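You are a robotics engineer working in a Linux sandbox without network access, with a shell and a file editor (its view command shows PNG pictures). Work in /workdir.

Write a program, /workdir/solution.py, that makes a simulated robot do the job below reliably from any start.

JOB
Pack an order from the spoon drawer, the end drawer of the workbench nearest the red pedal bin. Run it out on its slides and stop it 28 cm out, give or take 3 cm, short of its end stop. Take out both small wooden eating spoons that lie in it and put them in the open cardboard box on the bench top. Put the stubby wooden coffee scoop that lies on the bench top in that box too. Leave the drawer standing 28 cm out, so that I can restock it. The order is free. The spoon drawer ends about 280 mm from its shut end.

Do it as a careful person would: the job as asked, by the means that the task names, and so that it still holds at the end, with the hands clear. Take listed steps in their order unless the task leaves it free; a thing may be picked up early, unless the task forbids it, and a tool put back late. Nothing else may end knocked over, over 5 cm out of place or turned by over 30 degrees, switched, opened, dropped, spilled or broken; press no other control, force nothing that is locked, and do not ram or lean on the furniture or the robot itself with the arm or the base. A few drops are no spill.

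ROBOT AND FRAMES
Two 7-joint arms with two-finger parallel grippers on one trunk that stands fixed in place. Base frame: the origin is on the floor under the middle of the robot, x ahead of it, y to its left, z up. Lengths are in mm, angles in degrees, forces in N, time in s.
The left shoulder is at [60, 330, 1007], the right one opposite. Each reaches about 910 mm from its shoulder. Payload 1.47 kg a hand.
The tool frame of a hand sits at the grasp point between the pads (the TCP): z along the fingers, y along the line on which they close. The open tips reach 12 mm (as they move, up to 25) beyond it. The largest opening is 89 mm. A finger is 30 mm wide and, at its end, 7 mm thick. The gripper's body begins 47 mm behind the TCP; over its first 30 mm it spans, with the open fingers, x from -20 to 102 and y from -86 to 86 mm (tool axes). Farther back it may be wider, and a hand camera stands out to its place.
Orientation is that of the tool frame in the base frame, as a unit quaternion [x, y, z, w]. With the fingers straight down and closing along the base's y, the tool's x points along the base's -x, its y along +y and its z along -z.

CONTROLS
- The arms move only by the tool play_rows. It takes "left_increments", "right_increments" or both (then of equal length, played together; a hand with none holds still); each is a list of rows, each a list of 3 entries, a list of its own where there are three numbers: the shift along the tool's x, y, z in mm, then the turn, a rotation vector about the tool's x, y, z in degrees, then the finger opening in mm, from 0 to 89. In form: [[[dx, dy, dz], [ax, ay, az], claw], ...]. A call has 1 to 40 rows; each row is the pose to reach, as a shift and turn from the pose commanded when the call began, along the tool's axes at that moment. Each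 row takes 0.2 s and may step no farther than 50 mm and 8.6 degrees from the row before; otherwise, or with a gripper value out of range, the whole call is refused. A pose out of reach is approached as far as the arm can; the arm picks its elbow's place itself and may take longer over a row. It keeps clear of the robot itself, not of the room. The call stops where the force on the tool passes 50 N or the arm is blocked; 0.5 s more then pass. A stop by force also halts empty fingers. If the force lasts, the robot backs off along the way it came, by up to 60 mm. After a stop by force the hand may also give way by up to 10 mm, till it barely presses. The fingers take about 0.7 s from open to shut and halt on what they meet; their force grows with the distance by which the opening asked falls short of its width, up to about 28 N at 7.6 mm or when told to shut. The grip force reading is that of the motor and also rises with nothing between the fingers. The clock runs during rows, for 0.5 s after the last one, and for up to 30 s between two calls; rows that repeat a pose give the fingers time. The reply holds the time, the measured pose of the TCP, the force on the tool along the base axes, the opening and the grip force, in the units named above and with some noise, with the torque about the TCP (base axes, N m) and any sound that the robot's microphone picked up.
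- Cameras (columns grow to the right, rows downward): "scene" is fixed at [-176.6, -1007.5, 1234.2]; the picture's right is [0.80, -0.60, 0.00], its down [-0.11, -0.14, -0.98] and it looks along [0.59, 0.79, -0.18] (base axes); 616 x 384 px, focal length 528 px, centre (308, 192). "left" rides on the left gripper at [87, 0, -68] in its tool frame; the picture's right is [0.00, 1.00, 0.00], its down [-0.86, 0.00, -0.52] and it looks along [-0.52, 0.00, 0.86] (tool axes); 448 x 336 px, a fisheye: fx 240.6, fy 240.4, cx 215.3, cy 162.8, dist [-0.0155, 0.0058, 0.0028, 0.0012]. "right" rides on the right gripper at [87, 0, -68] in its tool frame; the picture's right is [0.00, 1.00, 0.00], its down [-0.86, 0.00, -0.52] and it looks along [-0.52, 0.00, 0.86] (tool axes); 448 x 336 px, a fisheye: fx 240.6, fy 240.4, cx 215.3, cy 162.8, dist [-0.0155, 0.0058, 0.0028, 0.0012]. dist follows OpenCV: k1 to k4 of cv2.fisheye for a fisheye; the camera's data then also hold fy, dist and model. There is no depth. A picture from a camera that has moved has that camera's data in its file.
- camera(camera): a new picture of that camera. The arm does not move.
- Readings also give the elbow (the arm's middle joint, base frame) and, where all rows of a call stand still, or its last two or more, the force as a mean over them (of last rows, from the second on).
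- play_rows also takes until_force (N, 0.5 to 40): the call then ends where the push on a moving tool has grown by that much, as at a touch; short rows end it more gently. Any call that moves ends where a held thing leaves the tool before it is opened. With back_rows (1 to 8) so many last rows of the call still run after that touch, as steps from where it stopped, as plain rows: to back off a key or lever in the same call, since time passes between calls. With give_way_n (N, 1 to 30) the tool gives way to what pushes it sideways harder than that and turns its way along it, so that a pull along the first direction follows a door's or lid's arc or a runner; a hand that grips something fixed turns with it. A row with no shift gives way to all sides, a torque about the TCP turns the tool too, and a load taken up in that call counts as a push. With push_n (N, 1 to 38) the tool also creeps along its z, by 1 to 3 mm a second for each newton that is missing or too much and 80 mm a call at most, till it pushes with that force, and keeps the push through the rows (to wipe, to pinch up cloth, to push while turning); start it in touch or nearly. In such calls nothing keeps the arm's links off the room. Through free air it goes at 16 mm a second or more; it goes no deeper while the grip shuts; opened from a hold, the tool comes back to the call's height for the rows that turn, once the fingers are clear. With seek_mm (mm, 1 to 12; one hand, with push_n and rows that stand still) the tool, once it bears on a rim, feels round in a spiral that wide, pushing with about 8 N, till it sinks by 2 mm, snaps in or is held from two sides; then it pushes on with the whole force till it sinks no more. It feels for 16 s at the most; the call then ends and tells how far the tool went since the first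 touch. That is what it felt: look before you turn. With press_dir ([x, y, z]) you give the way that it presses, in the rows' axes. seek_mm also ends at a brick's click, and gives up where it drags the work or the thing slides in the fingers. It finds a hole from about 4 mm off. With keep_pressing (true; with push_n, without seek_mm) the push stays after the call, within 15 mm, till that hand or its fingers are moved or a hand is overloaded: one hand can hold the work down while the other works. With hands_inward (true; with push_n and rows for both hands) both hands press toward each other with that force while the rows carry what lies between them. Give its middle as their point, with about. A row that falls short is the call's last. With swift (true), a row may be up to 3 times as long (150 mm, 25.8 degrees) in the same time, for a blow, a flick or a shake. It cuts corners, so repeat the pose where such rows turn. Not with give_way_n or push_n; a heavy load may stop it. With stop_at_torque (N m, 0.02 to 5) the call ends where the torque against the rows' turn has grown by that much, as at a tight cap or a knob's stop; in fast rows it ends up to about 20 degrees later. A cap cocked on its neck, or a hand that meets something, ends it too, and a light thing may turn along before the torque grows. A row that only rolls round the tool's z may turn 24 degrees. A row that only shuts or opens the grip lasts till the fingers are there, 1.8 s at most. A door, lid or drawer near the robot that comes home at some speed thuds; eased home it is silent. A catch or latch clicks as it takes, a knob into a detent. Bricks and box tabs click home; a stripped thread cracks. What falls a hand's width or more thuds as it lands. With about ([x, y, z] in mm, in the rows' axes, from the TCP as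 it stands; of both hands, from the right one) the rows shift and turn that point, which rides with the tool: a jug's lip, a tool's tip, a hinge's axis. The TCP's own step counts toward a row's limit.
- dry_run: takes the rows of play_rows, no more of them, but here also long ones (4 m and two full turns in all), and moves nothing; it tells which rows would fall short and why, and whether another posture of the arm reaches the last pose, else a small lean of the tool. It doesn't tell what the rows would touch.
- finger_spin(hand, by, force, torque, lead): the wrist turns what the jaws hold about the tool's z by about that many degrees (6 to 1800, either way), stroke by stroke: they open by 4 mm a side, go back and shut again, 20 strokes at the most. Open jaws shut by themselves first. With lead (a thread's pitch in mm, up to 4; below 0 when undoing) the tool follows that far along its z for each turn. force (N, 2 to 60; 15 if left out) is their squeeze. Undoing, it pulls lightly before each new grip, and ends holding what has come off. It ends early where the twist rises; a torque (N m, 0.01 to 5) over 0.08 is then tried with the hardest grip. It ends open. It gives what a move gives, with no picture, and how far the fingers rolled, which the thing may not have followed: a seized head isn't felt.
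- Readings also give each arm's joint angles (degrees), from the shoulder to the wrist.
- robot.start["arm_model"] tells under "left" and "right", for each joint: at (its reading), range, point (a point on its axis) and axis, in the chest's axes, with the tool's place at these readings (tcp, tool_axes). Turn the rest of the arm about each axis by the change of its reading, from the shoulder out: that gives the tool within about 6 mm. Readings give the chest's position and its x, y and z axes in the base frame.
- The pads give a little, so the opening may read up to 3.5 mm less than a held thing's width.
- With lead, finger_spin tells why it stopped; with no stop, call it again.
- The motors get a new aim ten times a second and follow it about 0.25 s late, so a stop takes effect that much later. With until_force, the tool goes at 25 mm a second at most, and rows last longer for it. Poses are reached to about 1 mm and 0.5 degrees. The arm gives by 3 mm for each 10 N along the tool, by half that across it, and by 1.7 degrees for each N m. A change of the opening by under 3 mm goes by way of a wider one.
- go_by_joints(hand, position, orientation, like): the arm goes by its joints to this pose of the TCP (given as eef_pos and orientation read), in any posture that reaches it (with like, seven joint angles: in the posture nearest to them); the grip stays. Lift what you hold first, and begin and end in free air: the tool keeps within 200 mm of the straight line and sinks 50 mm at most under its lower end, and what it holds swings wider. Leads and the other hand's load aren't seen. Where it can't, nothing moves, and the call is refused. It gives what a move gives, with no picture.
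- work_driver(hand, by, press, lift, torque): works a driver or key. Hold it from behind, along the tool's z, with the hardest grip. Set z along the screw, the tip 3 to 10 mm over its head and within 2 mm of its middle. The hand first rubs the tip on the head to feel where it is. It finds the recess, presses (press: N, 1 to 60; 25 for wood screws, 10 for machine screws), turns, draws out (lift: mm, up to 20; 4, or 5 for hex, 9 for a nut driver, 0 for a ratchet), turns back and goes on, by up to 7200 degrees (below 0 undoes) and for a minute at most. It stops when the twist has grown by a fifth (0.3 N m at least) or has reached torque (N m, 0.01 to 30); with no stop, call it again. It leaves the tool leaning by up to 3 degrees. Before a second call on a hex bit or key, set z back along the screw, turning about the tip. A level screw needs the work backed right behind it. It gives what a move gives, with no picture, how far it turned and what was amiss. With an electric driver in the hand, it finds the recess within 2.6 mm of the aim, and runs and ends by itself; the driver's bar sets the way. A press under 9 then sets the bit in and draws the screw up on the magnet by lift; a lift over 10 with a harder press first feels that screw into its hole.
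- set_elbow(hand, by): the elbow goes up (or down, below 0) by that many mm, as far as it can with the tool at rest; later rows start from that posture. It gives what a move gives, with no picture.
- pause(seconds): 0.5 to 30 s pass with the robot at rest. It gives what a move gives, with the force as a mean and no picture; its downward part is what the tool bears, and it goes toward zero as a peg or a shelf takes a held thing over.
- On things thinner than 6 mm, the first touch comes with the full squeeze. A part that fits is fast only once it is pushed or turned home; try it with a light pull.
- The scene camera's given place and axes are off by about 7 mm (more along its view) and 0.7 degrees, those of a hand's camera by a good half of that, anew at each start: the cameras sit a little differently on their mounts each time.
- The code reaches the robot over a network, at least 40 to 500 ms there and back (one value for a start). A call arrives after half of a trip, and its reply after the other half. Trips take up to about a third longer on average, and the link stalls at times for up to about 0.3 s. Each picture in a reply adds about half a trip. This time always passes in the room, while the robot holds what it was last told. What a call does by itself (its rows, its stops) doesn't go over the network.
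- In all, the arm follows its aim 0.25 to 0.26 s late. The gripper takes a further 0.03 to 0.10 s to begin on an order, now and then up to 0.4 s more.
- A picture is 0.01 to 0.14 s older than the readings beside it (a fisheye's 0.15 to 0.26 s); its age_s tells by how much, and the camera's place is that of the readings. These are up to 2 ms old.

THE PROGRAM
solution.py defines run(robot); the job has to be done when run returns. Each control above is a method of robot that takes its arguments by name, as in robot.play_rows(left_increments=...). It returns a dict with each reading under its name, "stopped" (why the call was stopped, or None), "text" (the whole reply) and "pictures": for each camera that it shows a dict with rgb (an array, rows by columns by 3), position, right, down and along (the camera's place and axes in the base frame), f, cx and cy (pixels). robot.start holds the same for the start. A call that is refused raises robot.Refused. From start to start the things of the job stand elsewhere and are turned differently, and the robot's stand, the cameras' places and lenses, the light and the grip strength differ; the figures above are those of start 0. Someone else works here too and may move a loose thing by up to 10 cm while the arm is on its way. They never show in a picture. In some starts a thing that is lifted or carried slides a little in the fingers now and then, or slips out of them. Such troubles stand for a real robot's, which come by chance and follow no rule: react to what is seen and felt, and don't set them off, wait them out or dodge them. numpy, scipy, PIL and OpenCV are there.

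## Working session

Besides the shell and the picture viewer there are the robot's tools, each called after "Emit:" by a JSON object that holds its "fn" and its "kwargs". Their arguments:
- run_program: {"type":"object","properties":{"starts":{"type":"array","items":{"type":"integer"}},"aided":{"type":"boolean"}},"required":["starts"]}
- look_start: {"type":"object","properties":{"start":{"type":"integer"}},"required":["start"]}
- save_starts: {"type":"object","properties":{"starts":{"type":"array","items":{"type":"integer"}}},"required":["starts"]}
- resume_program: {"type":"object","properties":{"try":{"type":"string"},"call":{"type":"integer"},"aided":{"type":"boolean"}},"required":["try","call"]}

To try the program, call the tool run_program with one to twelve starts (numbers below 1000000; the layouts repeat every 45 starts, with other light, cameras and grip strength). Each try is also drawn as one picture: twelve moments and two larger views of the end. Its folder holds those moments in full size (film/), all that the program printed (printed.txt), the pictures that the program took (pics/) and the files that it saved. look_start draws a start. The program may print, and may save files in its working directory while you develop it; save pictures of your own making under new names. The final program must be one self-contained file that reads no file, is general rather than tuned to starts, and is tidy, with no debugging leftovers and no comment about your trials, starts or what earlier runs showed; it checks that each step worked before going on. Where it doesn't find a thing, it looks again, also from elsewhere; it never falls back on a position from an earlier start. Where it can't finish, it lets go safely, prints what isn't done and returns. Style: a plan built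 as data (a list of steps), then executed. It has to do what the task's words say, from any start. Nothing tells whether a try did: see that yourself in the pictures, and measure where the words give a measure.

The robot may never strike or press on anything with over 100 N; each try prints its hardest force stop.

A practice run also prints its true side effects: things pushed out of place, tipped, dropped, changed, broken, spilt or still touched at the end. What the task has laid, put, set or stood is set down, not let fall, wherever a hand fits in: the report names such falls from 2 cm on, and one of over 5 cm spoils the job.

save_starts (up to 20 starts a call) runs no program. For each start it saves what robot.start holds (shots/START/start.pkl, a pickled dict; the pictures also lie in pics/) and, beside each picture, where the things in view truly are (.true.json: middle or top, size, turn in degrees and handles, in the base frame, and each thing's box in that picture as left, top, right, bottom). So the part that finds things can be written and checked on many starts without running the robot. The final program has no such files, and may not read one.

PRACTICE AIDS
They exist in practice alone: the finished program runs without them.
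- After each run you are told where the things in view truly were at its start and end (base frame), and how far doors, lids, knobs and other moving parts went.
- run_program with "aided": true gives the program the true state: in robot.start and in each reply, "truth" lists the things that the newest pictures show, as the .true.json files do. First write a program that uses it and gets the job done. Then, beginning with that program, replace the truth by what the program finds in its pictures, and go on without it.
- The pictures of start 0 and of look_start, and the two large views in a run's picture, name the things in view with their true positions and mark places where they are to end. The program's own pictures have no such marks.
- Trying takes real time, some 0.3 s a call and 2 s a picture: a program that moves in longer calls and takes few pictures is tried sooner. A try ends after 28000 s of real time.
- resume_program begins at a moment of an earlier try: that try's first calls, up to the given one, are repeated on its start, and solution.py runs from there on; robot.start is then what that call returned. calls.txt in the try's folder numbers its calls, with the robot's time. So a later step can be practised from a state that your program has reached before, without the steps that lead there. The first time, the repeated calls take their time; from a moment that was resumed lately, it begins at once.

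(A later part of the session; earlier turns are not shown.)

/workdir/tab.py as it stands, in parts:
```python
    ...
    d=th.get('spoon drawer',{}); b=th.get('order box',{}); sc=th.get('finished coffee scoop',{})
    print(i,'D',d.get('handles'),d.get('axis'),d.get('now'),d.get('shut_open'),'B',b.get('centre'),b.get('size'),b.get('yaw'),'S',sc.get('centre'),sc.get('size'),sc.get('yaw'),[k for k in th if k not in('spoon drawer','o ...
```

View /workdir/pics/hands0.png

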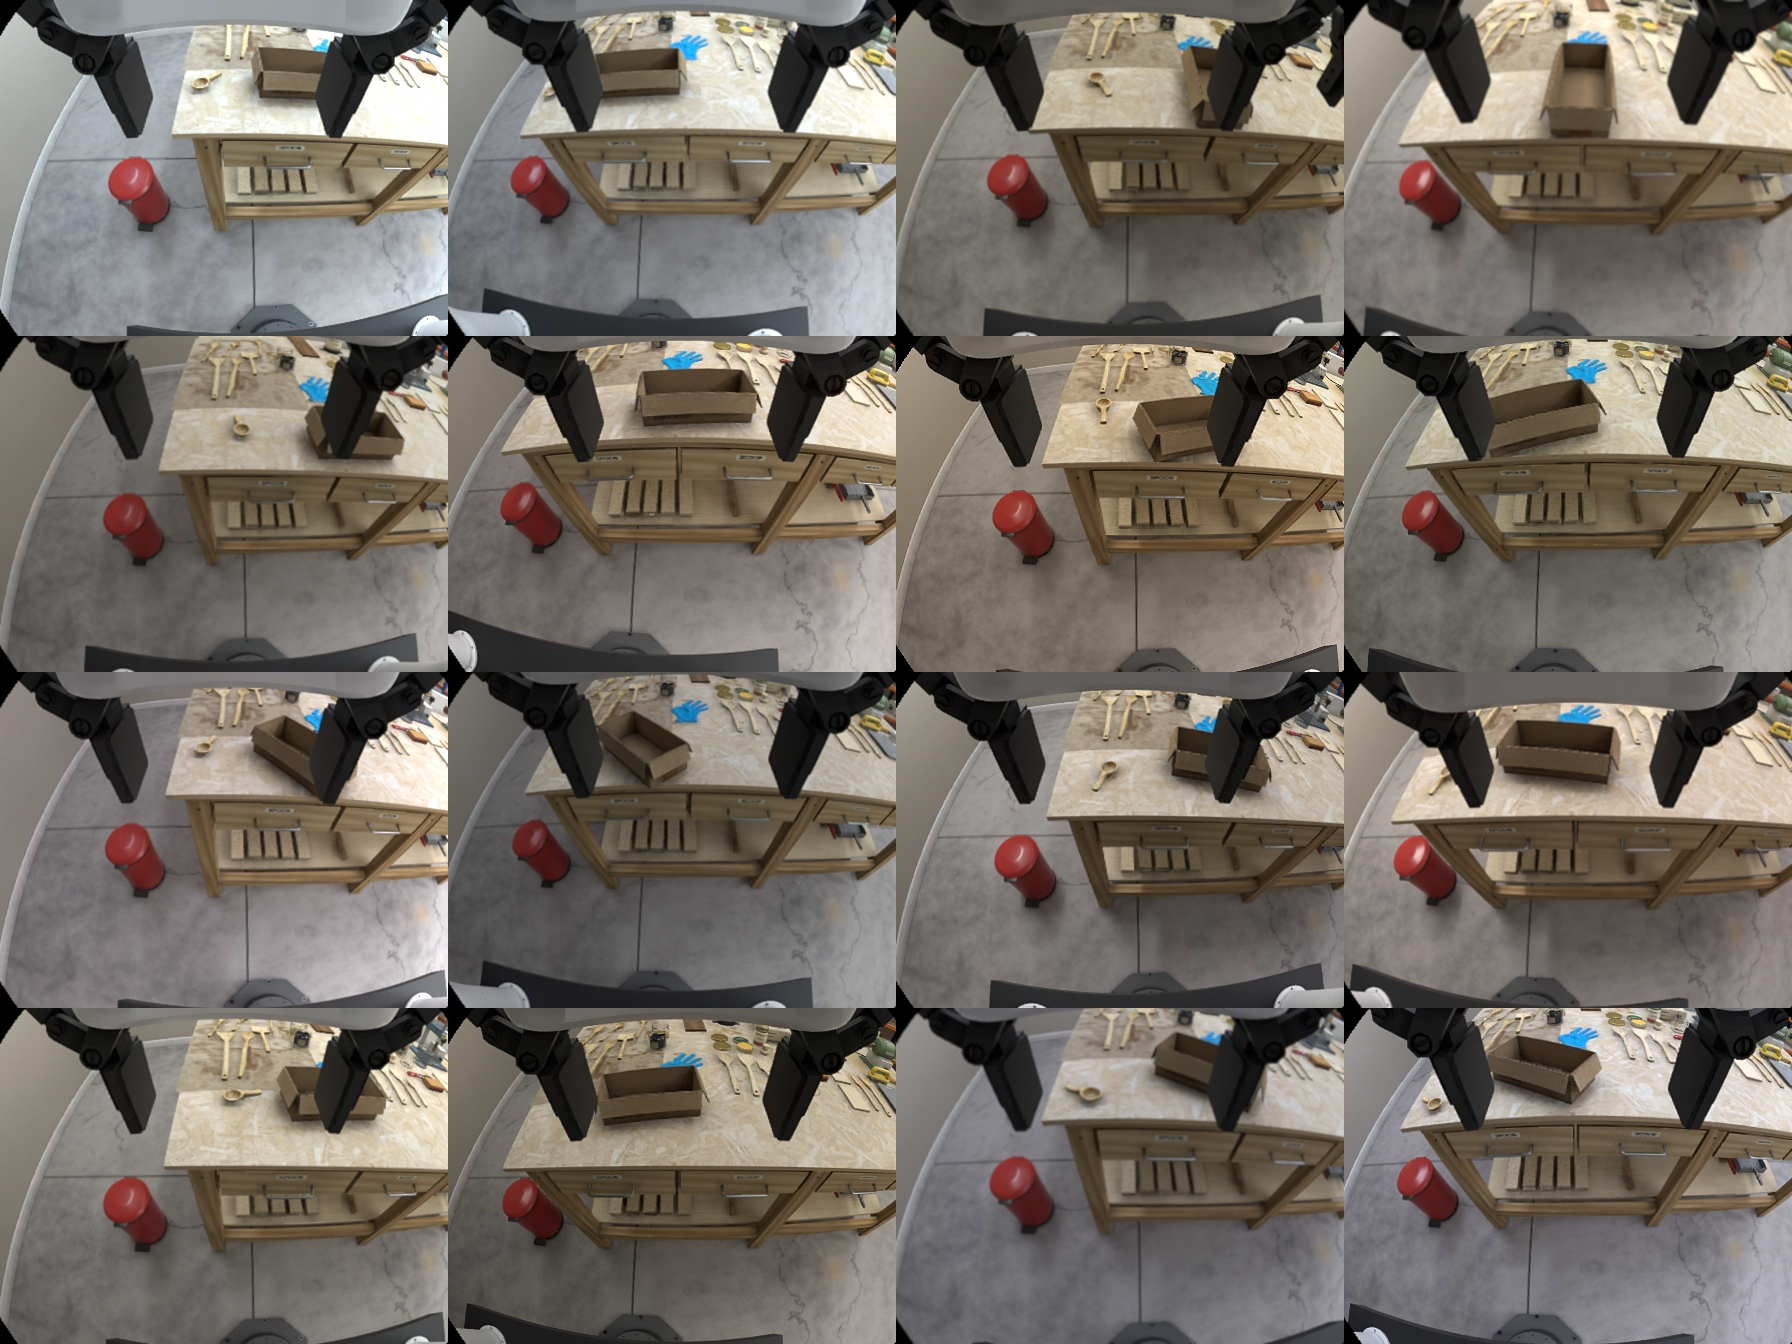

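View /workdir/pics/s7.png

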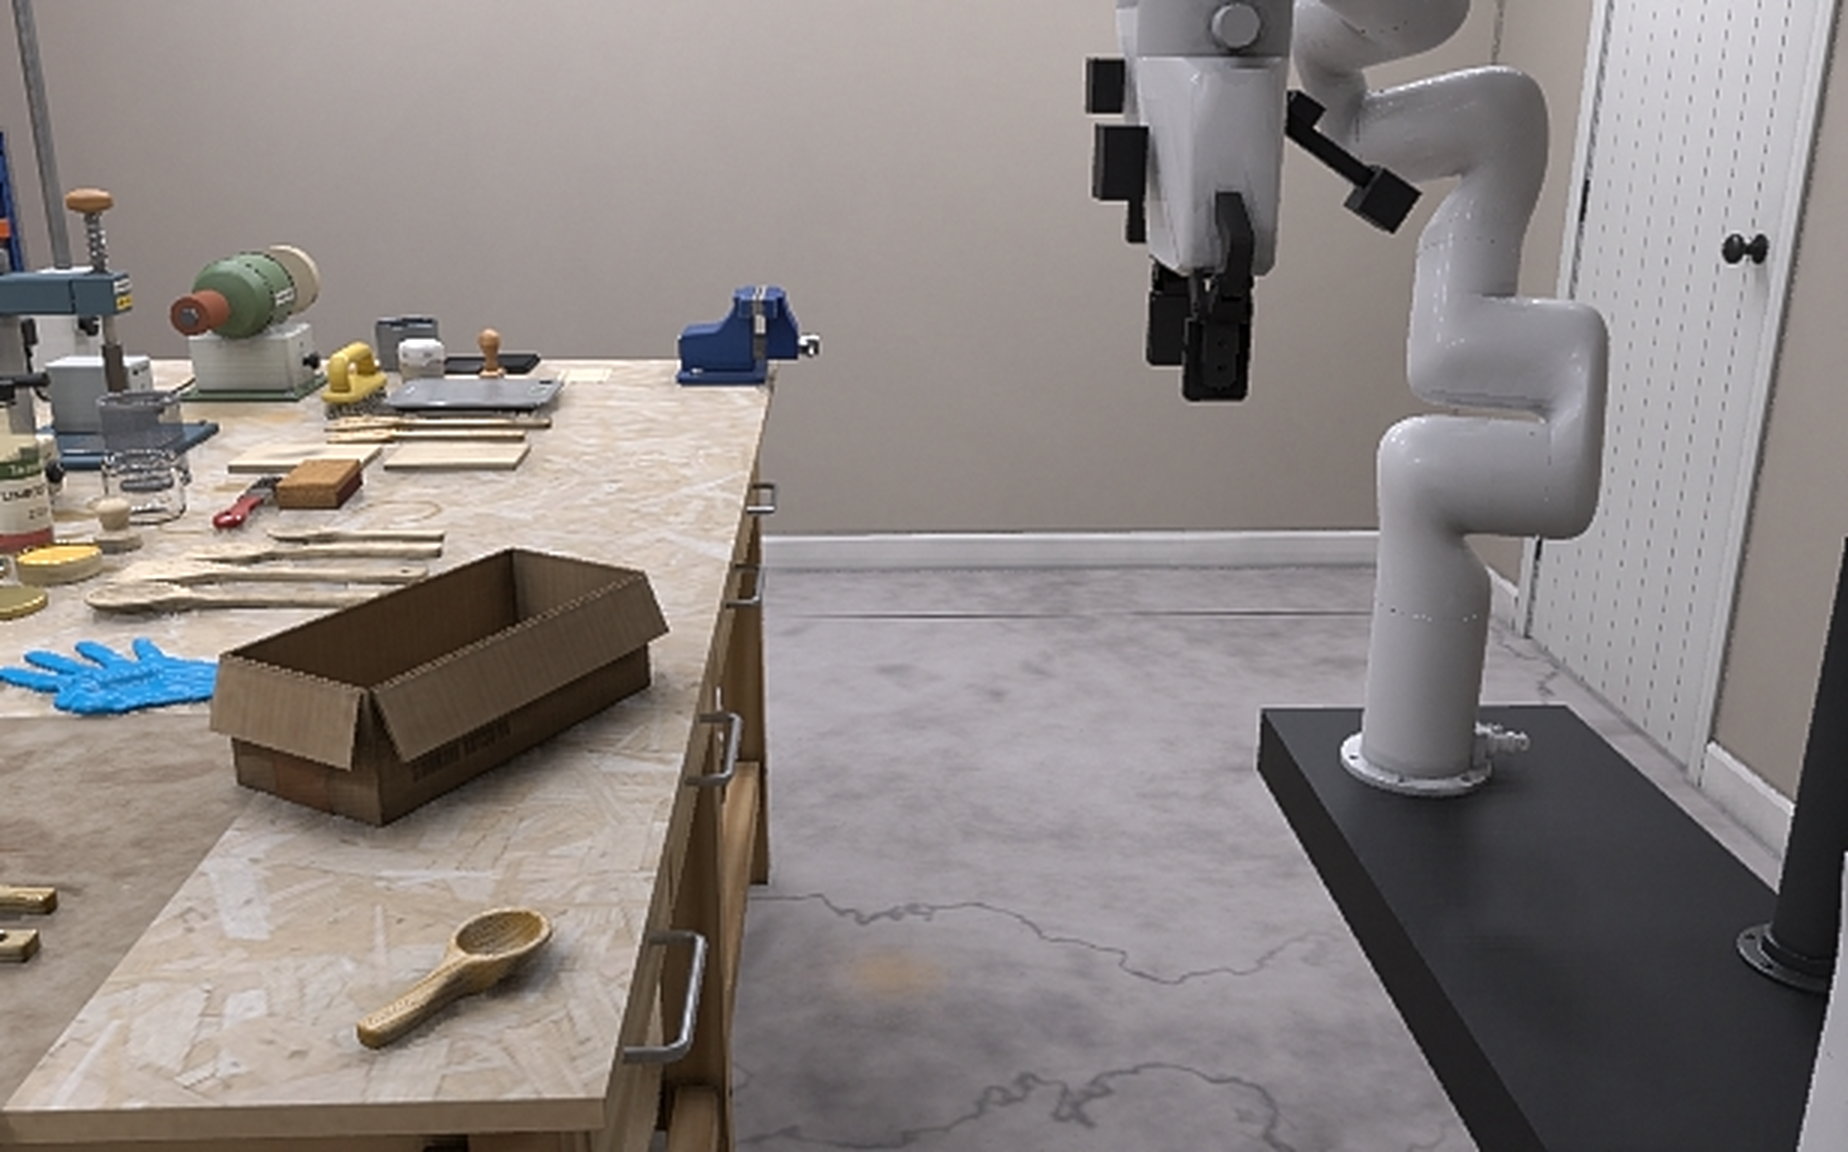

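```bash
mkdir -p /workdir/dev && cd /workdir && cat > dev/base.py <<'E'
import numpy as np, cv2, json, pickle, time
from scipy.spatial.transform import Rotation as Rot

def project(cam, P):
    P=np.asarray(P,float)
    d=P-np.asarray(cam['position'],float)
    x=d@np.asarray(cam['right']); y=d@np.asarray(cam['down']); z=d@np.asarray(cam['along'])
    if cam.get('model')=='fisheye':
        r=np.hypot(x,y)+1e-9; th=np.arctan2(r,z); k=cam['dist']; t2=th*th
        s=th*(1+t2*(k[0]+t2*(k[1]+t2*(k[2]+t2*k[3]))))/r
        return np.stack([cam['cx']+cam['f']*x*s, cam['cy']+cam['fy']*y*s],-1)
    z=np.maximum(z,1e-3)
    return np.stack([cam['cx']+cam['f']*x/z, cam['cy']+cam['f']*y/z],-1)

def ray(cam,u,v):
    x=(u-cam['cx'])/cam['f']; y=(v-cam['cy'])/cam.get('fy',cam['f'])
    if cam.get('model')=='fisheye':
        td=np.hypot(x,y)+1e-12; th=td; k=cam['dist']
        for _ in range(10):
            t2=th*th; th=td/(1+t2*(k[0]+t2*(k[1]+t2*(k[2]+t2*k[3]))))
        d=np.array([x/td*np.sin(th),y/td*np.sin(th),np.cos(th)])
    else: d=np.array([x,y,1.])
    d=d[0]*np.asarray(cam['right'])+d[1]*np.asarray(cam['down'])+d[2]*np.asarray(cam['along'])
    return d/np.linalg.norm(d)

def hit(cam,u,v,axis,val):
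    d=ray(cam,u,v); p=np.asarray(cam['position'],float)
    return p+d*(val-p[axis])/d[axis]

def tri(obs):
    A=np.zeros((3,3)); b=np.zeros(3)
    for cam,u,v in obs:
        d=ray(cam,u,v); M=np.eye(3)-np.outer(d,d); A+=M; b+=M@np.asarray(cam['position'])
    return np.linalg.solve(A,b)

def ortho(cam,z,x0,x1,y0,y1,res=1.0):
    xs=np.arange(x1,x0,-res); ys=np.arange(y1,y0,-res)
    X,Y=np.meshgrid(xs,ys,indexing='ij')
    uv=project(cam,np.stack([X,Y,np.full_like(X,z)],-1)).astype(np.float32)
    return cv2.remap(cam['rgb'],uv[...,0],uv[...,1],cv2.INTER_CUBIC)

def grid(img,x1,y1,res,step=50):
    img=img.copy(); h,w=img.shape[:2]
    for x in range(int(x1//step*step),int(x1-h*res),-step):
        r=int(round((x1-x)/res)); cv2.line(img,(0,r),(12,r),(255,0,0),1); cv2.putText(img,str(x),(14,r+4),0,0.35,(255,0,0),1)
        for y in range(int(y1//step*step),int(y1-w*res),-step):
            c=int(round((y1-y)/res)); cv2.circle(img,(c,r),1,(0,0,255),-1)
    for y in range(int(y1//step*step),int(y1-w*res),-step):
        c=int(round((y1-y)/res)); cv2.line(img,(c,0),(c,12),(255,0,0),1); cv2.putText(img,str(y),(c-10,24),0,0.35,(255,0,0),1)
    return img

def loadpic(path):
    path=path[:-4] if path.endswith('.png') else path
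    c=json.load(open(path+'.json')); c['rgb']=cv2.imread(path+'.png')[...,::-1].copy()
    for k in ('position','right','down','along','dist'):
        if k in c: c[k]=np.array(c[k],float)
    return c
def save(path,img): cv2.imwrite(path,np.ascontiguousarray(img[...,::-1]))
def tile(ims,n):
    h=max(i.shape[0] for i in ims); w=max(i.shape[1] for i in ims)
    W=np.zeros((h*((len(ims)+n-1)//n),w*n,3),np.uint8)
    for k,i in enumerate(ims):
        if i.ndim==2: i=np.dstack([i]*3)
        W[h*(k//n):h*(k//n)+i.shape[0],w*(k%n):w*(k%n)+i.shape[1]]=i
    return W
E
cat > dev/mv.py <<'E'
import numpy as np, time, pickle
from scipy.spatial.transform import Rotation as Rot
def frame(tilt,az,roll):
    """tool leaning by tilt toward azimuth az; roll 0: camera on the upper/far side"""
    R0=np.array([[1,0,0],[0,-1,0],[0,0,-1.]])
    return Rot.from_euler('z',az,degrees=True).as_matrix()@Rot.from_euler('y',-tilt,degrees=True).as_matrix()@R0@Rot.from_euler('z',roll,degrees=True).as_matrix()
class Bot:
    def __init__(s,robot):
        s.r=robot; s.last=robot.start; s.cmd={}; s.claw={}
        for h in('left','right'): s.sync(h); s.claw[h]=89.
    def sync(s,h):
        s.cmd[h]=(np.array(s.last[h+'_eef_pos'],float),Rot.from_quat(s.last[h+'_orientation']).as_matrix())
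    def rows(s,h,p,R,claw,step=40,astep=8):
        p0,R0=s.cmd[h]
        d=R0.T@(np.array(p)-p0); w=Rot.from_matrix(R0.T@R).as_rotvec(degrees=True)
        n=int(max(1,np.ceil(np.linalg.norm(d)/step),np.ceil(np.linalg.norm(w)/astep)))
        return [[(d*k/n).tolist(),(w*k/n).tolist(),claw] for k in range(1,n+1)]
    def move(s,h,p,R=None,claw=None,step=40,hold=0,**kw):
        if R is None: R=s.cmd[h][1]
        if claw is None: claw=s.claw[h]
        rows=s.rows(h,p,R,claw,step); rows+= [rows[-1]]*hold
        t=time.time()
        s.last=s.r.play_rows(**{h+'_increments':rows},**kw); s.claw[h]=claw
        s.sync(h)
        print('move',h,np.round(p),'->',s.last[h+'_eef_pos'],'F',s.last[h+'_ft_force'],'w',s.last[h+'_grip_width'],'q',s.last[h+'_joint angles'],s.last['stopped'],'pics',list(s.last.get('pictures',{})),round(time.time()-t,1))
        return s.last
    def joints(s,h,p,R,like=None):
        kw={'like':like} if like is not None else {}
        s.last=s.r.go_by_joints(hand=h,position=list(map(float,p)),orientation=Rot.from_matrix(R).as_quat().tolist(),**kw); s.sync(h)
        print('joints',h,np.round(p),'->',s.last[h+'_eef_pos'],'q',s.last[h+'_joint angles'],s.last['stopped'],s.last['t'])
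    def pic(s,c):
        t=time.time(); r=s.r.camera(camera=c); print('pic',c,round(time.time()-t,1)); return r
E
cat > dev/e1.py <<'E'
def run(robot):
    import os; print(os.getcwd(), os.listdir('.'), os.path.exists('/workdir/dev'))
    b=Bot(robot)
    T={t['name']:t for t in robot.start['truth']}
    hd=np.array(T['spoon drawer']['handles'][0])
    b.joints('left',[600,200,1200],frame(25,-15,15))
    print(b.last['text']); print(b.last.keys())
    r=b.pic('left'); print(r['text']); print(r.keys())
    b.joints('right',[600,-200,1200],frame(25,15,-15))
    b.pic('right')
    b.move('left',[700,220,1050],frame(31,0,0))
    print(b.last['text'])
    b.pic('left')
    b.move('left',[700,30,1100],frame(31,-20,20))
    b.pic('left')
    b.move('left',[450,100,1000],frame(60,0,0))
    b.pic('left')
    b.move('left',hd+[-130,30,80],frame(70,0,0))
    b.pic('left')
    b.move('left',hd+[-100,0,100],frame(45,0,90))
    b.pic('left'); b.pic('scene')
    b.move('left',hd+[-50,0,50],frame(45,0,90),claw=35)
    b.pic('left'); b.pic('scene')
    for t in (30,45,55):
        print(robot.dry_run(left_increments=b.rows('left',hd+[-280,0,0],frame(t,0,90),35))['text'])
E
cat dev/mv.py dev/e1.py > solution.py
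```

```text
(no output)
```

Emit:
{"fn": "run_program", "kwargs": {"starts": [0], "aided": true}}

```text
start 0: the program ran to its end; ended at 19 s after 21 calls; force stops 0; side effects: none; picture: runs/005_start0/film.png
truly, at the start (base frame, mm): spoon drawer middle [816.0, 48.0, 723.0], slid to 0.0 (shut 0.0, open 330.0); order box middle [811.0, 3.0, 925.0], turned -89.0 degrees; finished coffee scoop middle [819.0, 283.0, 890.0], turned 141.0 degrees
truly, at the end (base frame, mm): spoon drawer middle [816.0, 48.0, 723.0], slid to 0.0 (shut 0.0, open 330.0); order box middle [811.0, 3.0, 925.0], turned -89.0 degrees; finished coffee scoop middle [819.0, 283.0, 890.0], turned 141.0 degrees
truly, parts that move: spoon drawer slides from 0 (shut) to 330 (open) mm: 0 at the start, 0 to 0 on the way, 0 at the end
, -367.6, 1301.6]
chest position: [-0.0, 0.1, 1007.2]
chest axes: [[1.0, 0.0, 0.0], [0.0, 1.0, 0.0], [0.0, 0.0, 1.0]]
dict_keys(['stopped', 'text', 't', 'left_eef_pos', 'left_orientation', 'left_ft_force', 'left_moment', 'left_grip_width', 'left_grip_force', 'left_joint angles', 'left_elbow', 'right_eef_pos', 'right_orientation', 'right_ft_force', 'right_moment', 'right_grip_width', 'right_grip_force', 'right_joint angles', 'right_elbow', 'chest position', 'chest axes', 'truth', 'pictures'])
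pic left 1.4
taken
dict_keys(['stopped', 'text', 'taken', 'truth', 'pictures'])
joints right [ 600 -200 1200] -> [600.2, -200.4, 1199.7] q [22.1, -1.8, -8.8, 89.6, 0.9, 67.3, -17.2] None 6.6
pic right 1.5
move left [ 700  220 1050] -> [698.0, 219.2, 1050.6] F [-0.2, -0.3, 0.4] w 89.2 q [17.2, 11.9, -6.6, 100.4, -6.9, 37.7, 15.4] None pics [] 0.8
t: 8.4
left_eef_pos: [698.0, 219.2, 1050.6]
left_orientation: [0.964, 0.0, 0.265, 0.001]
left_ft_force: [-0.2, -0.3, 0.4]
left_moment: [0.04, -0.01, 0.05]
left_grip_width: 89.2
left_grip_force: 0.1
left_joint angles: [17.2, 11.9, -6.6, 100.4, -6.9, 37.7, 15.4]
left_elbow: [170.8, 303.8, 1281.7]
right_eef_pos: [599.8, -200.3, 1200.1]
right_orientation: [0.944, 0.251, 0.216, -0.001]
right_ft_force: [-0.4, -0.3, -0.2]
right_moment: [0.01, 0.0, 0.02]
right_grip_width: 88.9
right_grip_force: 0.0
right_joint angles: [22.1, -1.9, -8.7, 89.7, 0.5, 67.2, -16.5]
right_elbow: [103.5, -321.2, 1305.1]
left joints allow a turn about the tool's z of: [200.0, -200.0]
chest position: [-0.2, -0.0, 1007.2]
chest axes: [[1.0, 0.0, 0.0002], [0.0, 1.0, 0.0001], [-0.0002, -0.0001, 1.0]]
pic left 1.0
move left [ 700   30 1100] -> [701.4, 30.9, 1101.8] F [-0.6, 0.9, 0.0] w 89.2 q [22.3, 23.7, 4.7, 75.7, -6.7, 50.0, -10.9] None pics [] 0.8
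pic left 0.7
move left [ 450  100 1000] -> [449.1, 98.3, 996.7] F [0.1, 0.4, 1.2] w 89.2 q [22.5, -24.1, 15.7, 151.2, -89.6, 27.6, 115.8] None pics [] 1.2
pic left 1.1
move left [485.  78. 815.] -> [485.8, 76.9, 814.9] F [0.4, 0.0, -1.2] w 89.2 q [24.4, 18.8, 21.9, 144.8, -128.2, 63.1, 160.5] None pics [] 0.9
pic left 0.7
move left [515.  48. 835.] -> [514.4, 50.7, 835.1] F [-0.1, 0.4, 0.4] w 89.2 q [24.4, 14.2, 11.3, 131.3, -100.9, 27.0, 36.8] None pics [] 1.4
pic left 0.8
pic scene 0.4
move left [565.  48. 785.] -> [566.9, 48.5, 784.6] F [0.2, -0.5, 0.7] w 35.8 q [24.7, 27.8, 7.7, 120.0, -109.4, 26.1, 42.2] None pics [] 0.5
pic left 0.8
pic scene 0.4
every row is in reach
every row is in reach
every row is in reach
```

```bash
cd /workdir && head -c 1500 runs/005_start0/printed.txt; ls runs/005_start0 runs/005_start0/pics; cat runs/005_start0/calls.txt | cut -c1-200; python3 - <<'E'
import sys; sys.path.insert(0,'dev')
from base import *
import glob
fs=[f for f in sorted(glob.glob('runs/005_start0/pics/*.png')) if '000_' not in f]
print(fs)
save('pics/t.png',tile([loadpic(f)['rgb'] for f in fs],3))
E
```

```text
/workdir/runs/005_start0 ['.link', 'solution.py', 'printed.txt', 'pics'] True
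joints left [ 600  200 1200] -> [600.2, 200.4, 1199.7] q [17.8, -1.9, -4.4, 89.8, 0.5, 67.1, -16.8] None 3.3
t: 3.3
left_eef_pos: [600.2, 200.4, 1199.7]
left_orientation: [0.943, -0.253, 0.217, -0.001]
left_ft_force: [-0.2, -0.6, 0.8]
left_moment: [0.0, -0.02, -0.03]
left_grip_width: 89.2
left_grip_force: 0.0
left_joint angles: [17.8, -1.9, -4.4, 89.8, 0.5, 67.1, -16.8]
left_elbow: [100.1, 322.2, 1300.3]
right_eef_pos: [291.0, -134.4, 1274.7]
right_orientation: [0.0, 1.0, 0.0, 0.0]
right_ft_force: [-0.8, 0.1, -0.4]
right_moment: [-0.02, 0.01, 0.02]
right_grip_width: 88.9
right_grip_force: 0.0
right_joint angles: [47.1, -19.3, -4.4, 83.0, -1.6, 116.2, -137.8]
right_elbow: [31.9, -367.6, 1301.6]
chest position: [-0.0, 0.1, 1007.2]
chest axes: [[1.0, 0.0, 0.0], [0.0, 1.0, 0.0], [0.0, 0.0, 1.0]]
dict_keys(['stopped', 'text', 't', 'left_eef_pos', 'left_orientation', 'left_ft_force', 'left_moment', 'left_grip_width', 'left_grip_force', 'left_joint angles', 'left_elbow', 'right_eef_pos', 'right_orientation', 'right_ft_force', 'right_moment', 'right_grip_width', 'right_grip_force', 'right_joint angles', 'right_elbow', 'chest position', 'chest axes', 'truth', 'pictures'])
pic left 1.4
taken
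dict_keys(['stopped', 'text', 'taken', 'truth', 'pictures'])
joints right [ 600 -200 1200] -> [600.2, -200.4, 1199.7] q [22.1, -1.8, -8.8, 89.6, 0.9, 67.3, -17.2] None 6.6
pic right 1.5
move left [ 700  220 1050] -> [698.runs/005_start0:
calls.txt
film
film.png
pics
printed.txt
solution.py

runs/005_start0/pics:
000_left.json
000_left.png
000_right.json
000_right.png
000_scene.json
000_scene.png
002_left.json
002_left.png
005_right.json
005_right.png
007_left.json
007_left.png
009_left.json
009_left.png
012_left.json
012_left.png
014_left.json
014_left.png
017_left.json
017_left.png
018_scene.json
018_scene.png
020_left.json
020_left.png
021_scene.json
021_scene.png
1 3.3 s go_by_joints
2 3.4 s camera
3 6.6 s go_by_joints
4 6.7 s camera
5 8.4 s play_rows
6 8.5 s camera
7 10.2 s play_rows
8 10.2 s camera
9 12.5 s play_rows
10 12.6 s camera
11 14.4 s play_rows
12 14.5 s camera
13 17.5 s play_rows
14 17.6 s camera
15 17.8 s camera
16 18.8 s play_rows
17 18.9 s camera
18 19.1 s camera
19 19.2 s dry_run
20 19.3 s dry_run
21 19.4 s dry_run
['runs/005_start0/pics/002_left.png', 'runs/005_start0/pics/005_right.png', 'runs/005_start0/pics/007_left.png', 'runs/005_start0/pics/009_left.png', 'runs/005_start0/pics/012_left.png', 'runs/005_start0/pics/014_left.png', 'runs/005_start0/pics/017_left.png', 'runs/005_start0/pics/018_scene.png', 'runs/005_start0/pics/020_left.png', 'runs/005_start0/pics/021_scene.png']
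```

View /workdir/pics/t.png

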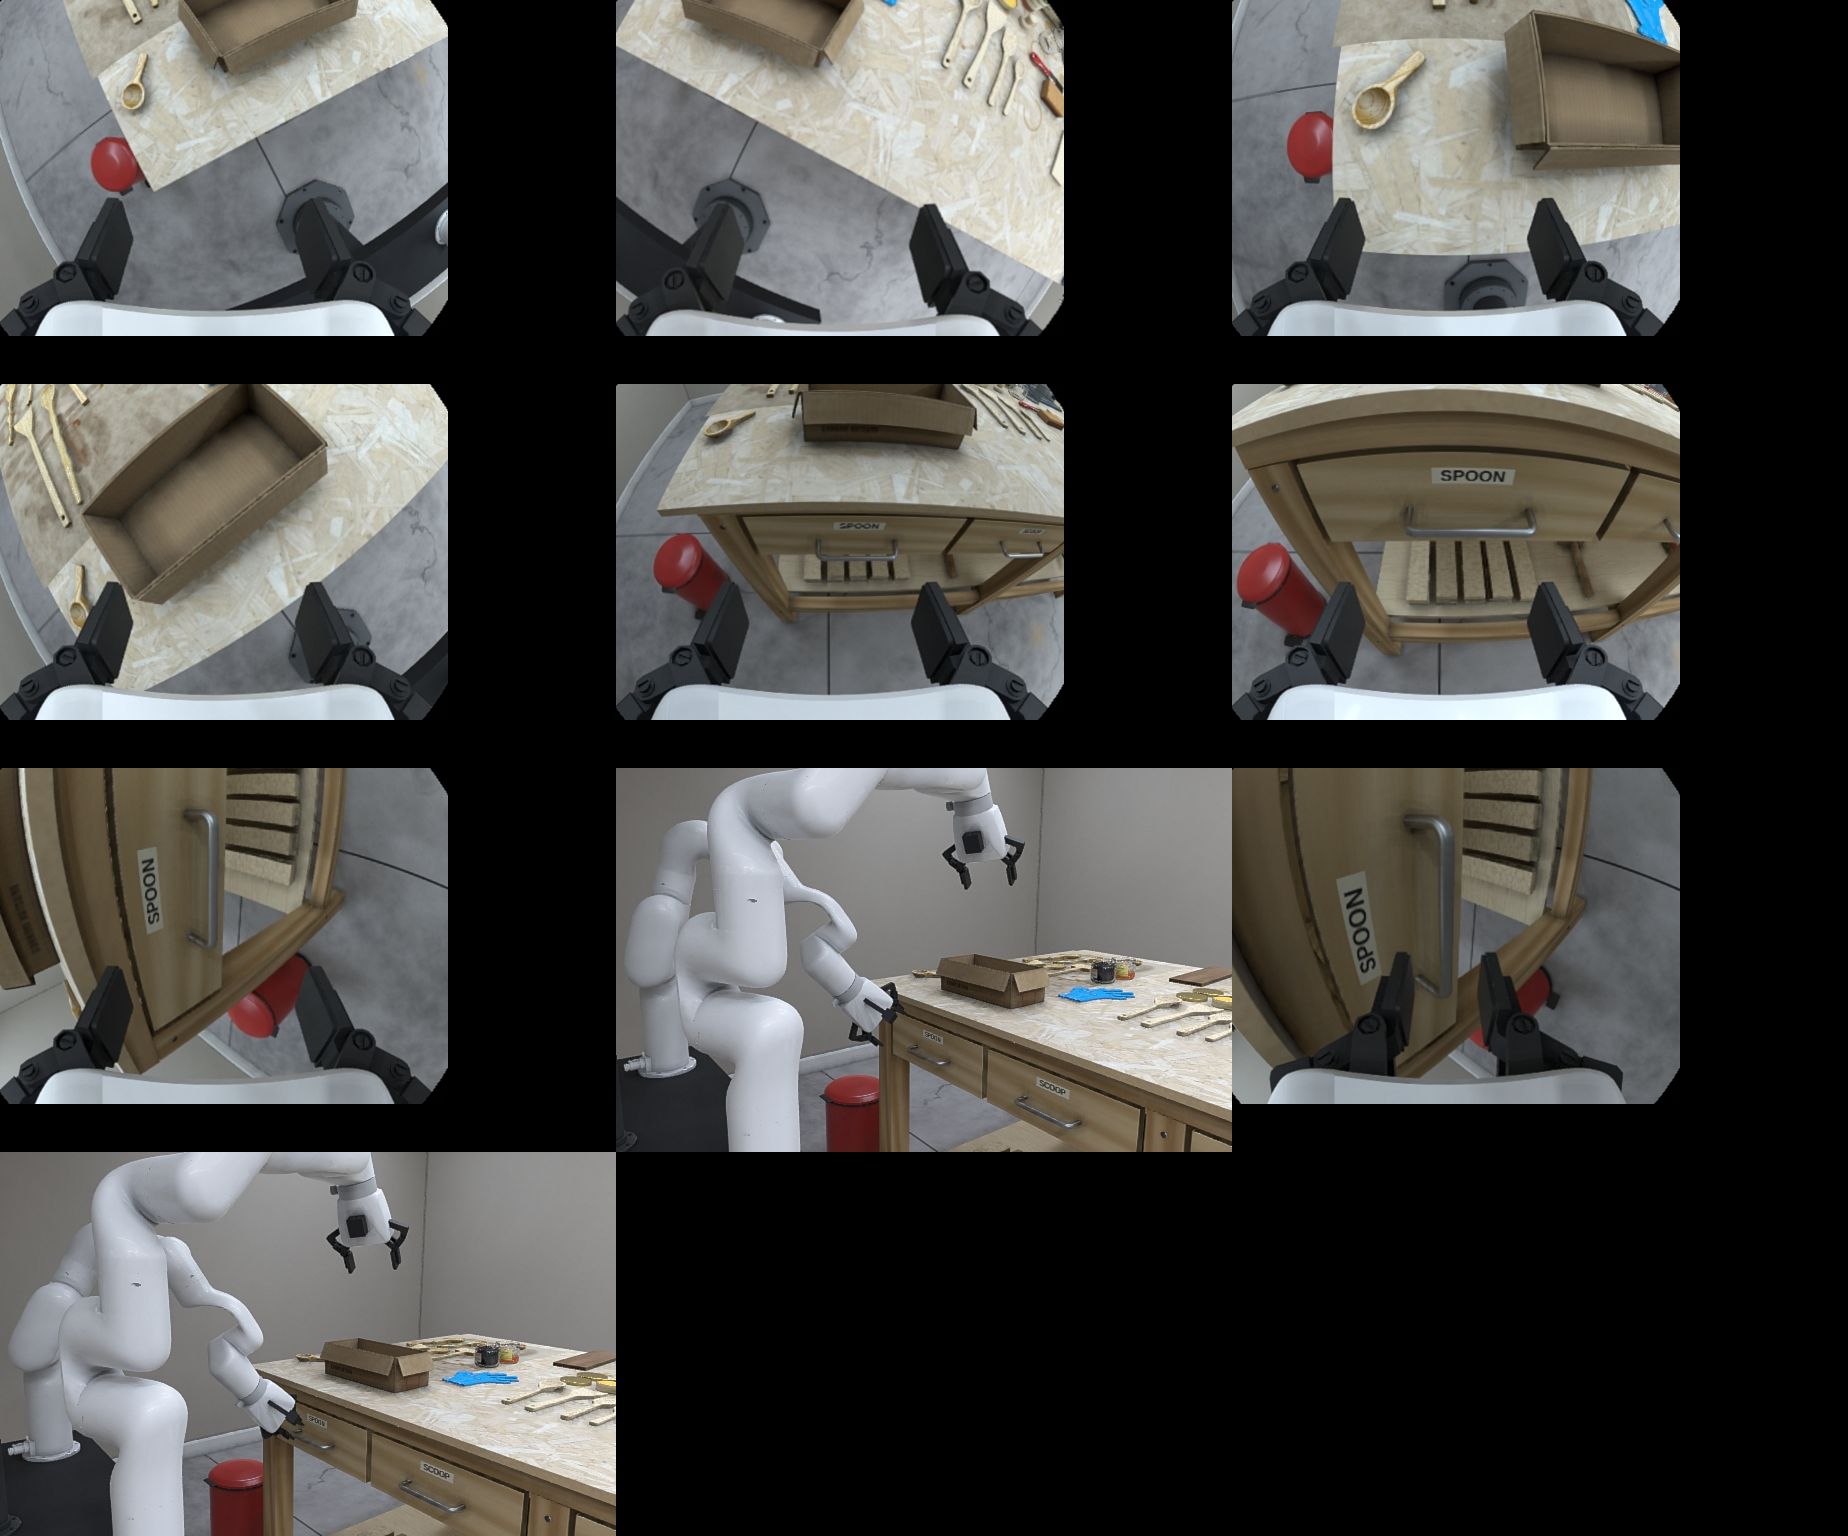

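```bash
cd /workdir && python3 - <<'E'
import sys; sys.path.insert(0,'dev')
from base import *
L=lambda n: loadpic('runs/005_start0/pics/'+n)
a=grid(ortho(L('007_left'),880,560,1000,-200,400,0.7),1000,400,.7)
b=grid(ortho(L('009_left'),970,560,1000,-200,400,0.7),1000,400,.7)
c=grid(ortho(L('009_left'),883,560,1000,-200,400,0.7),1000,400,.7)
def front(cam,x,y0,y1,z0,z1,res):
    zs=np.arange(z1,z0,-res); ys=np.arange(y1,y0,-res)
    Z,Y=np.meshgrid(zs,ys,indexing='ij')
    uv=project(cam,np.stack([np.full_like(Z,x),Y,Z],-1)).astype(np.float32)
    return grid(cv2.remap(cam['rgb'],uv[...,0],uv[...,1],cv2.INTER_CUBIC),z1,y1,res)
d=front(L('014_left'),648,-200,400,560,1000,.7)
save('pics/t.png',tile([a,b,c,d],2))
c14,c17,c20,c12=L('014_left'),L('017_left'),L('020_left'),L('012_left')
print('label tl',tri([(c14,200,84),(c17,138,166),(c20,121,214)]))
print('label tr',tri([(c14,283,85),(c17,137,82),(c20,104,111)]))
print('post r foot',tri([(c14,298,126),(c17,186,47),(c20,174,53)]))
print('bar r',tri([(c14,299,145),(c17,211,47),(c20,212,54)]))
print('bar l',tri([(c14,177,144),(c17,212,174),(c20,213,221)]))
E
```

```text
label tl [663.77435159  90.38057432 792.0335505 ]
label tr [663.39201802   5.28425596 786.2767263 ]
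post r foot [658.71523594 -22.84020588 732.39210061]
bar r [638.30692839 -22.32228124 718.1333218 ]
bar l [633.82976604 119.68544344 723.01938932]
```

View /workdir/pics/t.png

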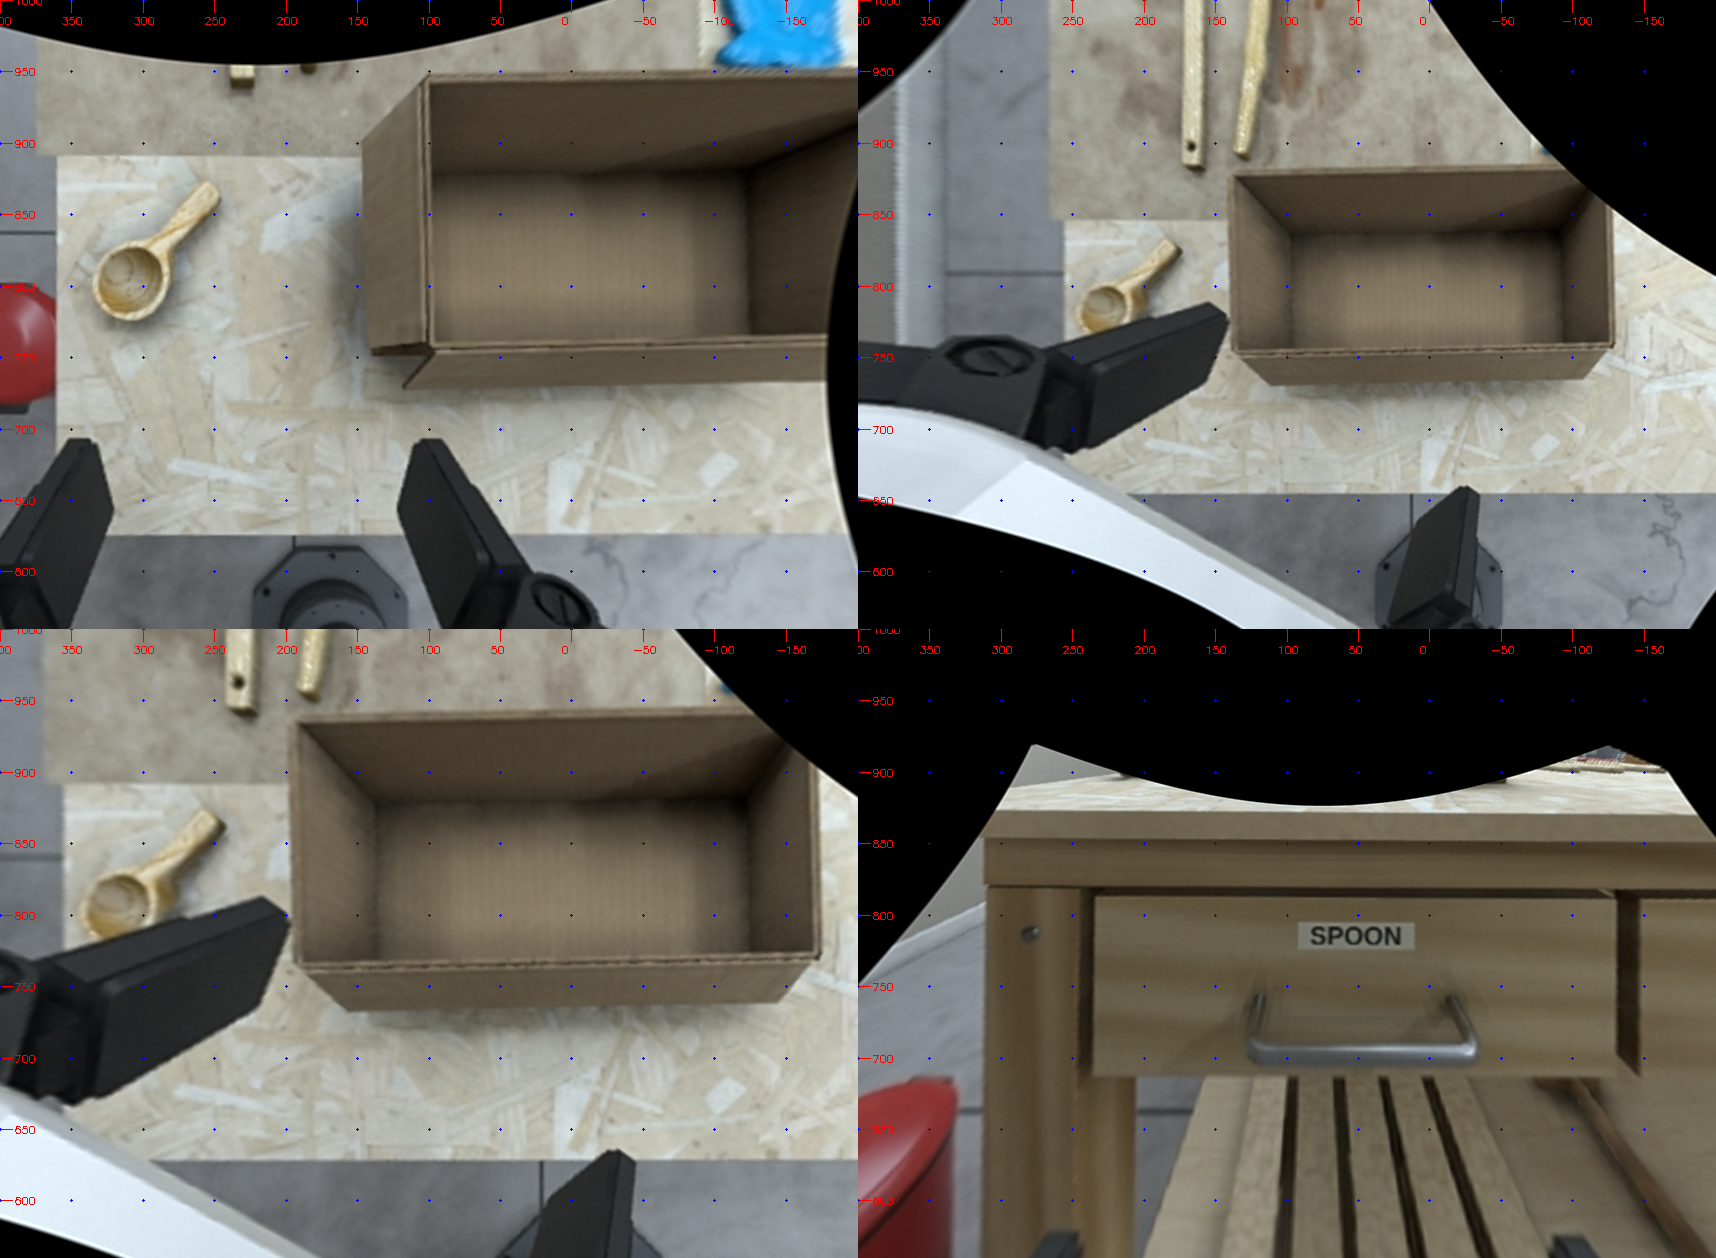

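```bash
cd /workdir && cat > dev/e2.py <<'E'
def run(robot):
    b=Bot(robot)
    T={t['name']:t for t in robot.start['truth']}
    hd=np.array(T['spoon drawer']['handles'][0])
    b.joints('right',[350,-400,1200],frame(10,0,0))
    b.joints('left',[450,100,1000],frame(50,0,0))
    b.move('left',hd+[-130,30,80],frame(60,0,0),hold=3)
    b.pic('left')
    b.move('left',hd+[-100,0,100],frame(45,0,90),hold=3)
    b.pic('left')
    b.move('left',hd+[-50,0,50],frame(45,0,90),claw=30,hold=3)
    b.pic('left')
    b.move('left',hd+[-6,0,6],frame(45,0,90),step=10,until_force=6,hold=3)
    b.pic('left'); b.pic('scene')
    b.move('left',b.cmd['left'][0],claw=0,hold=3)
    b.pic('left')
    p=b.cmd['left'][0].copy()
    for d in (20,100,200,280):
        b.move('left',p+[-d,0,0],step=12,hold=2)
    b.pic('left'); print(b.pic('scene')['truth'])
    b.move('left',b.cmd['left'][0],claw=30,hold=3)
    b.move('left',b.cmd['left'][0]+[-45,0,45],step=15)
    b.move('left',b.cmd['left'][0]+[0,0,150],claw=89)
    b.joints('left',[hd[0]-190,hd[1],950],frame(20,0,0))
    b.move('left',[hd[0]-190,hd[1],950],hold=3)
    print(b.pic('left')['truth'])
    b.move('left',[hd[0]-160,hd[1],850],frame(15,0,0),hold=3)
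    print(b.pic('left')['truth'])
    b.pic('scene')
E
cat dev/mv.py dev/e2.py > solution.py
```

```text
(no output)
```

Emit:
{"fn": "run_program", "kwargs": {"starts": [5], "aided": true}}

```text
start 5: the program ran to its end; ended at 50 s after 28 calls; force stops 0; side effects: none; picture: runs/006_start5/film.png
truly, at the start (base frame, mm): spoon drawer middle [766.0, -2.0, 723.0], slid to 0.0 (shut 0.0, open 330.0); order box middle [750.0, -160.0, 925.0], turned -100.0 degrees; finished coffee scoop middle [702.0, 171.0, 890.0], turned -25.0 degrees
truly, at the end (base frame, mm): spoon drawer middle [485.0, -2.0, 723.0], slid to 280.3 (shut 0.0, open 330.0); finished eating spoon middle [525.0, 121.0, 704.0], turned 20.0 degrees; order box middle [750.0, -160.0, 925.0], turned -100.0 degrees; finished eating spoon middle [389.0, -50.0, 704.0], turned 93.0 degrees; finished coffee scoop middle [702.0, 171.0, 890.0], turned -25.0 degrees
truly, parts that move: spoon drawer slides from 0 (shut) to 330 (open) mm: 0 at the start, 0 to 280.3 on the way, 280.3 at the end; scoop drawer slides from 0 (shut) to 330 (open) mm: 0 at the start, 0 to 0 on the way, 0 at the end
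e': [114.0, 49.0, 20.0], 'yaw': -25.0, 'tilt': 0, 'foot_top_z': [880.0, 900.0]}]
move left [279.  -4. 742.] -> [278.8, -3.7, 741.6] F [0.1, 0.3, -0.2] w 30.5 q [-33.5, -50.0, 114.0, 152.6, -21.7, 2.4, 22.8] None pics [] 1.3
move left [234.  -4. 787.] -> [234.1, -1.3, 786.0] F [-0.2, 0.3, -0.2] w 30.5 q [-14.8, -40.9, 102.0, 156.2, -21.3, 14.9, 21.3] None pics [] 0.9
move left [234.  -1. 936.] -> [232.5, -1.5, 937.7] F [0.1, 0.5, -0.7] w 88.8 q [22.8, -38.7, 58.7, 153.4, -18.1, 39.6, 1.1] None pics [] 1.0
joints left [375.  -2. 950.] -> [374.9, -2.2, 950.1] q [-17.8, -24.0, 66.5, 134.4, 10.4, 42.6, 42.5] None 44.3
move left [375.  -2. 950.] -> [374.8, -2.1, 950.1] F [0.5, -0.4, -0.3] w 88.8 q [-17.7, -24.2, 66.5, 134.6, 10.3, 42.4, 42.5] None pics [] 1.2
pic left 0.8
[{'name': 'spoon drawer', 'centre': [485.0, -2.0, 723.0], 'handles': [[285.0, -2.0, 735.0]], 'moves': 'slides', 'axis': [-1.0, 0.0, 0.0], 'now': 280.3, 'shut_open': [0.0, 330.0]}, {'name': 'finished eating spoon', 'centre': [525.0, 121.0, 704.0], 'size': [172.0, 40.0, 12.0], 'yaw': 20.0, 'tilt': 0, 'foot_top_z': [698.0, 710.0]}, {'name': 'order box', 'centre': [750.0, -160.0, 925.0], 'size': [308.0, 167.0, 90.0], 'yaw': -100.0, 'tilt': 0, 'foot_top_z': [880.0, 970.0]}, {'name': 'finished eating spoon', 'centre': [389.0, -50.0, 704.0], 'size': [172.0, 40.0, 12.0], 'yaw': 93.0, 'tilt': 0, 'foot_top_z': [698.0, 710.0]}, {'name': 'finished coffee scoop', 'centre': [702.0, 171.0, 890.0], 'size': [114.0, 49.0, 20.0], 'yaw': -25.0, 'tilt': 0, 'foot_top_z': [880.0, 900.0]}]
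move left [405.  -2. 850.] -> [405.9, -3.0, 853.5] F [0.1, 0.3, -0.1] w 88.8 q [-64.2, -15.9, 111.3, 134.2, 7.3, 30.0, 43.0] None pics [] 1.3
pic left 1.1
[{'name': 'spoon drawer', 'centre': [485.0, -2.0, 723.0], 'handles': [[285.0, -2.0, 735.0]], 'moves': 'slides', 'axis': [-1.0, 0.0, 0.0], 'now': 280.3, 'shut_open': [0.0, 330.0]}, {'name': 'finished eating spoon', 'centre': [525.0, 121.0, 704.0], 'size': [172.0, 40.0, 12.0], 'yaw': 20.0, 'tilt': 0, 'foot_top_z': [698.0, 710.0]}, {'name': 'order box', 'centre': [750.0, -160.0, 925.0], 'size': [308.0, 167.0, 90.0], 'yaw': -100.0, 'tilt': 0, 'foot_top_z': [880.0, 970.0]}, {'name': 'finished eating spoon', 'centre': [389.0, -50.0, 704.0], 'size': [172.0, 40.0, 12.0], 'yaw': 93.0, 'tilt': 0, 'foot_top_z': [698.0, 710.0]}, {'name': 'finished coffee scoop', 'centre': [702.0, 171.0, 890.0], 'size': [114.0, 49.0, 20.0], 'yaw': -25.0, 'tilt': 0, 'foot_top_z': [880.0, 900.0]}]
pic scene 0.8
```

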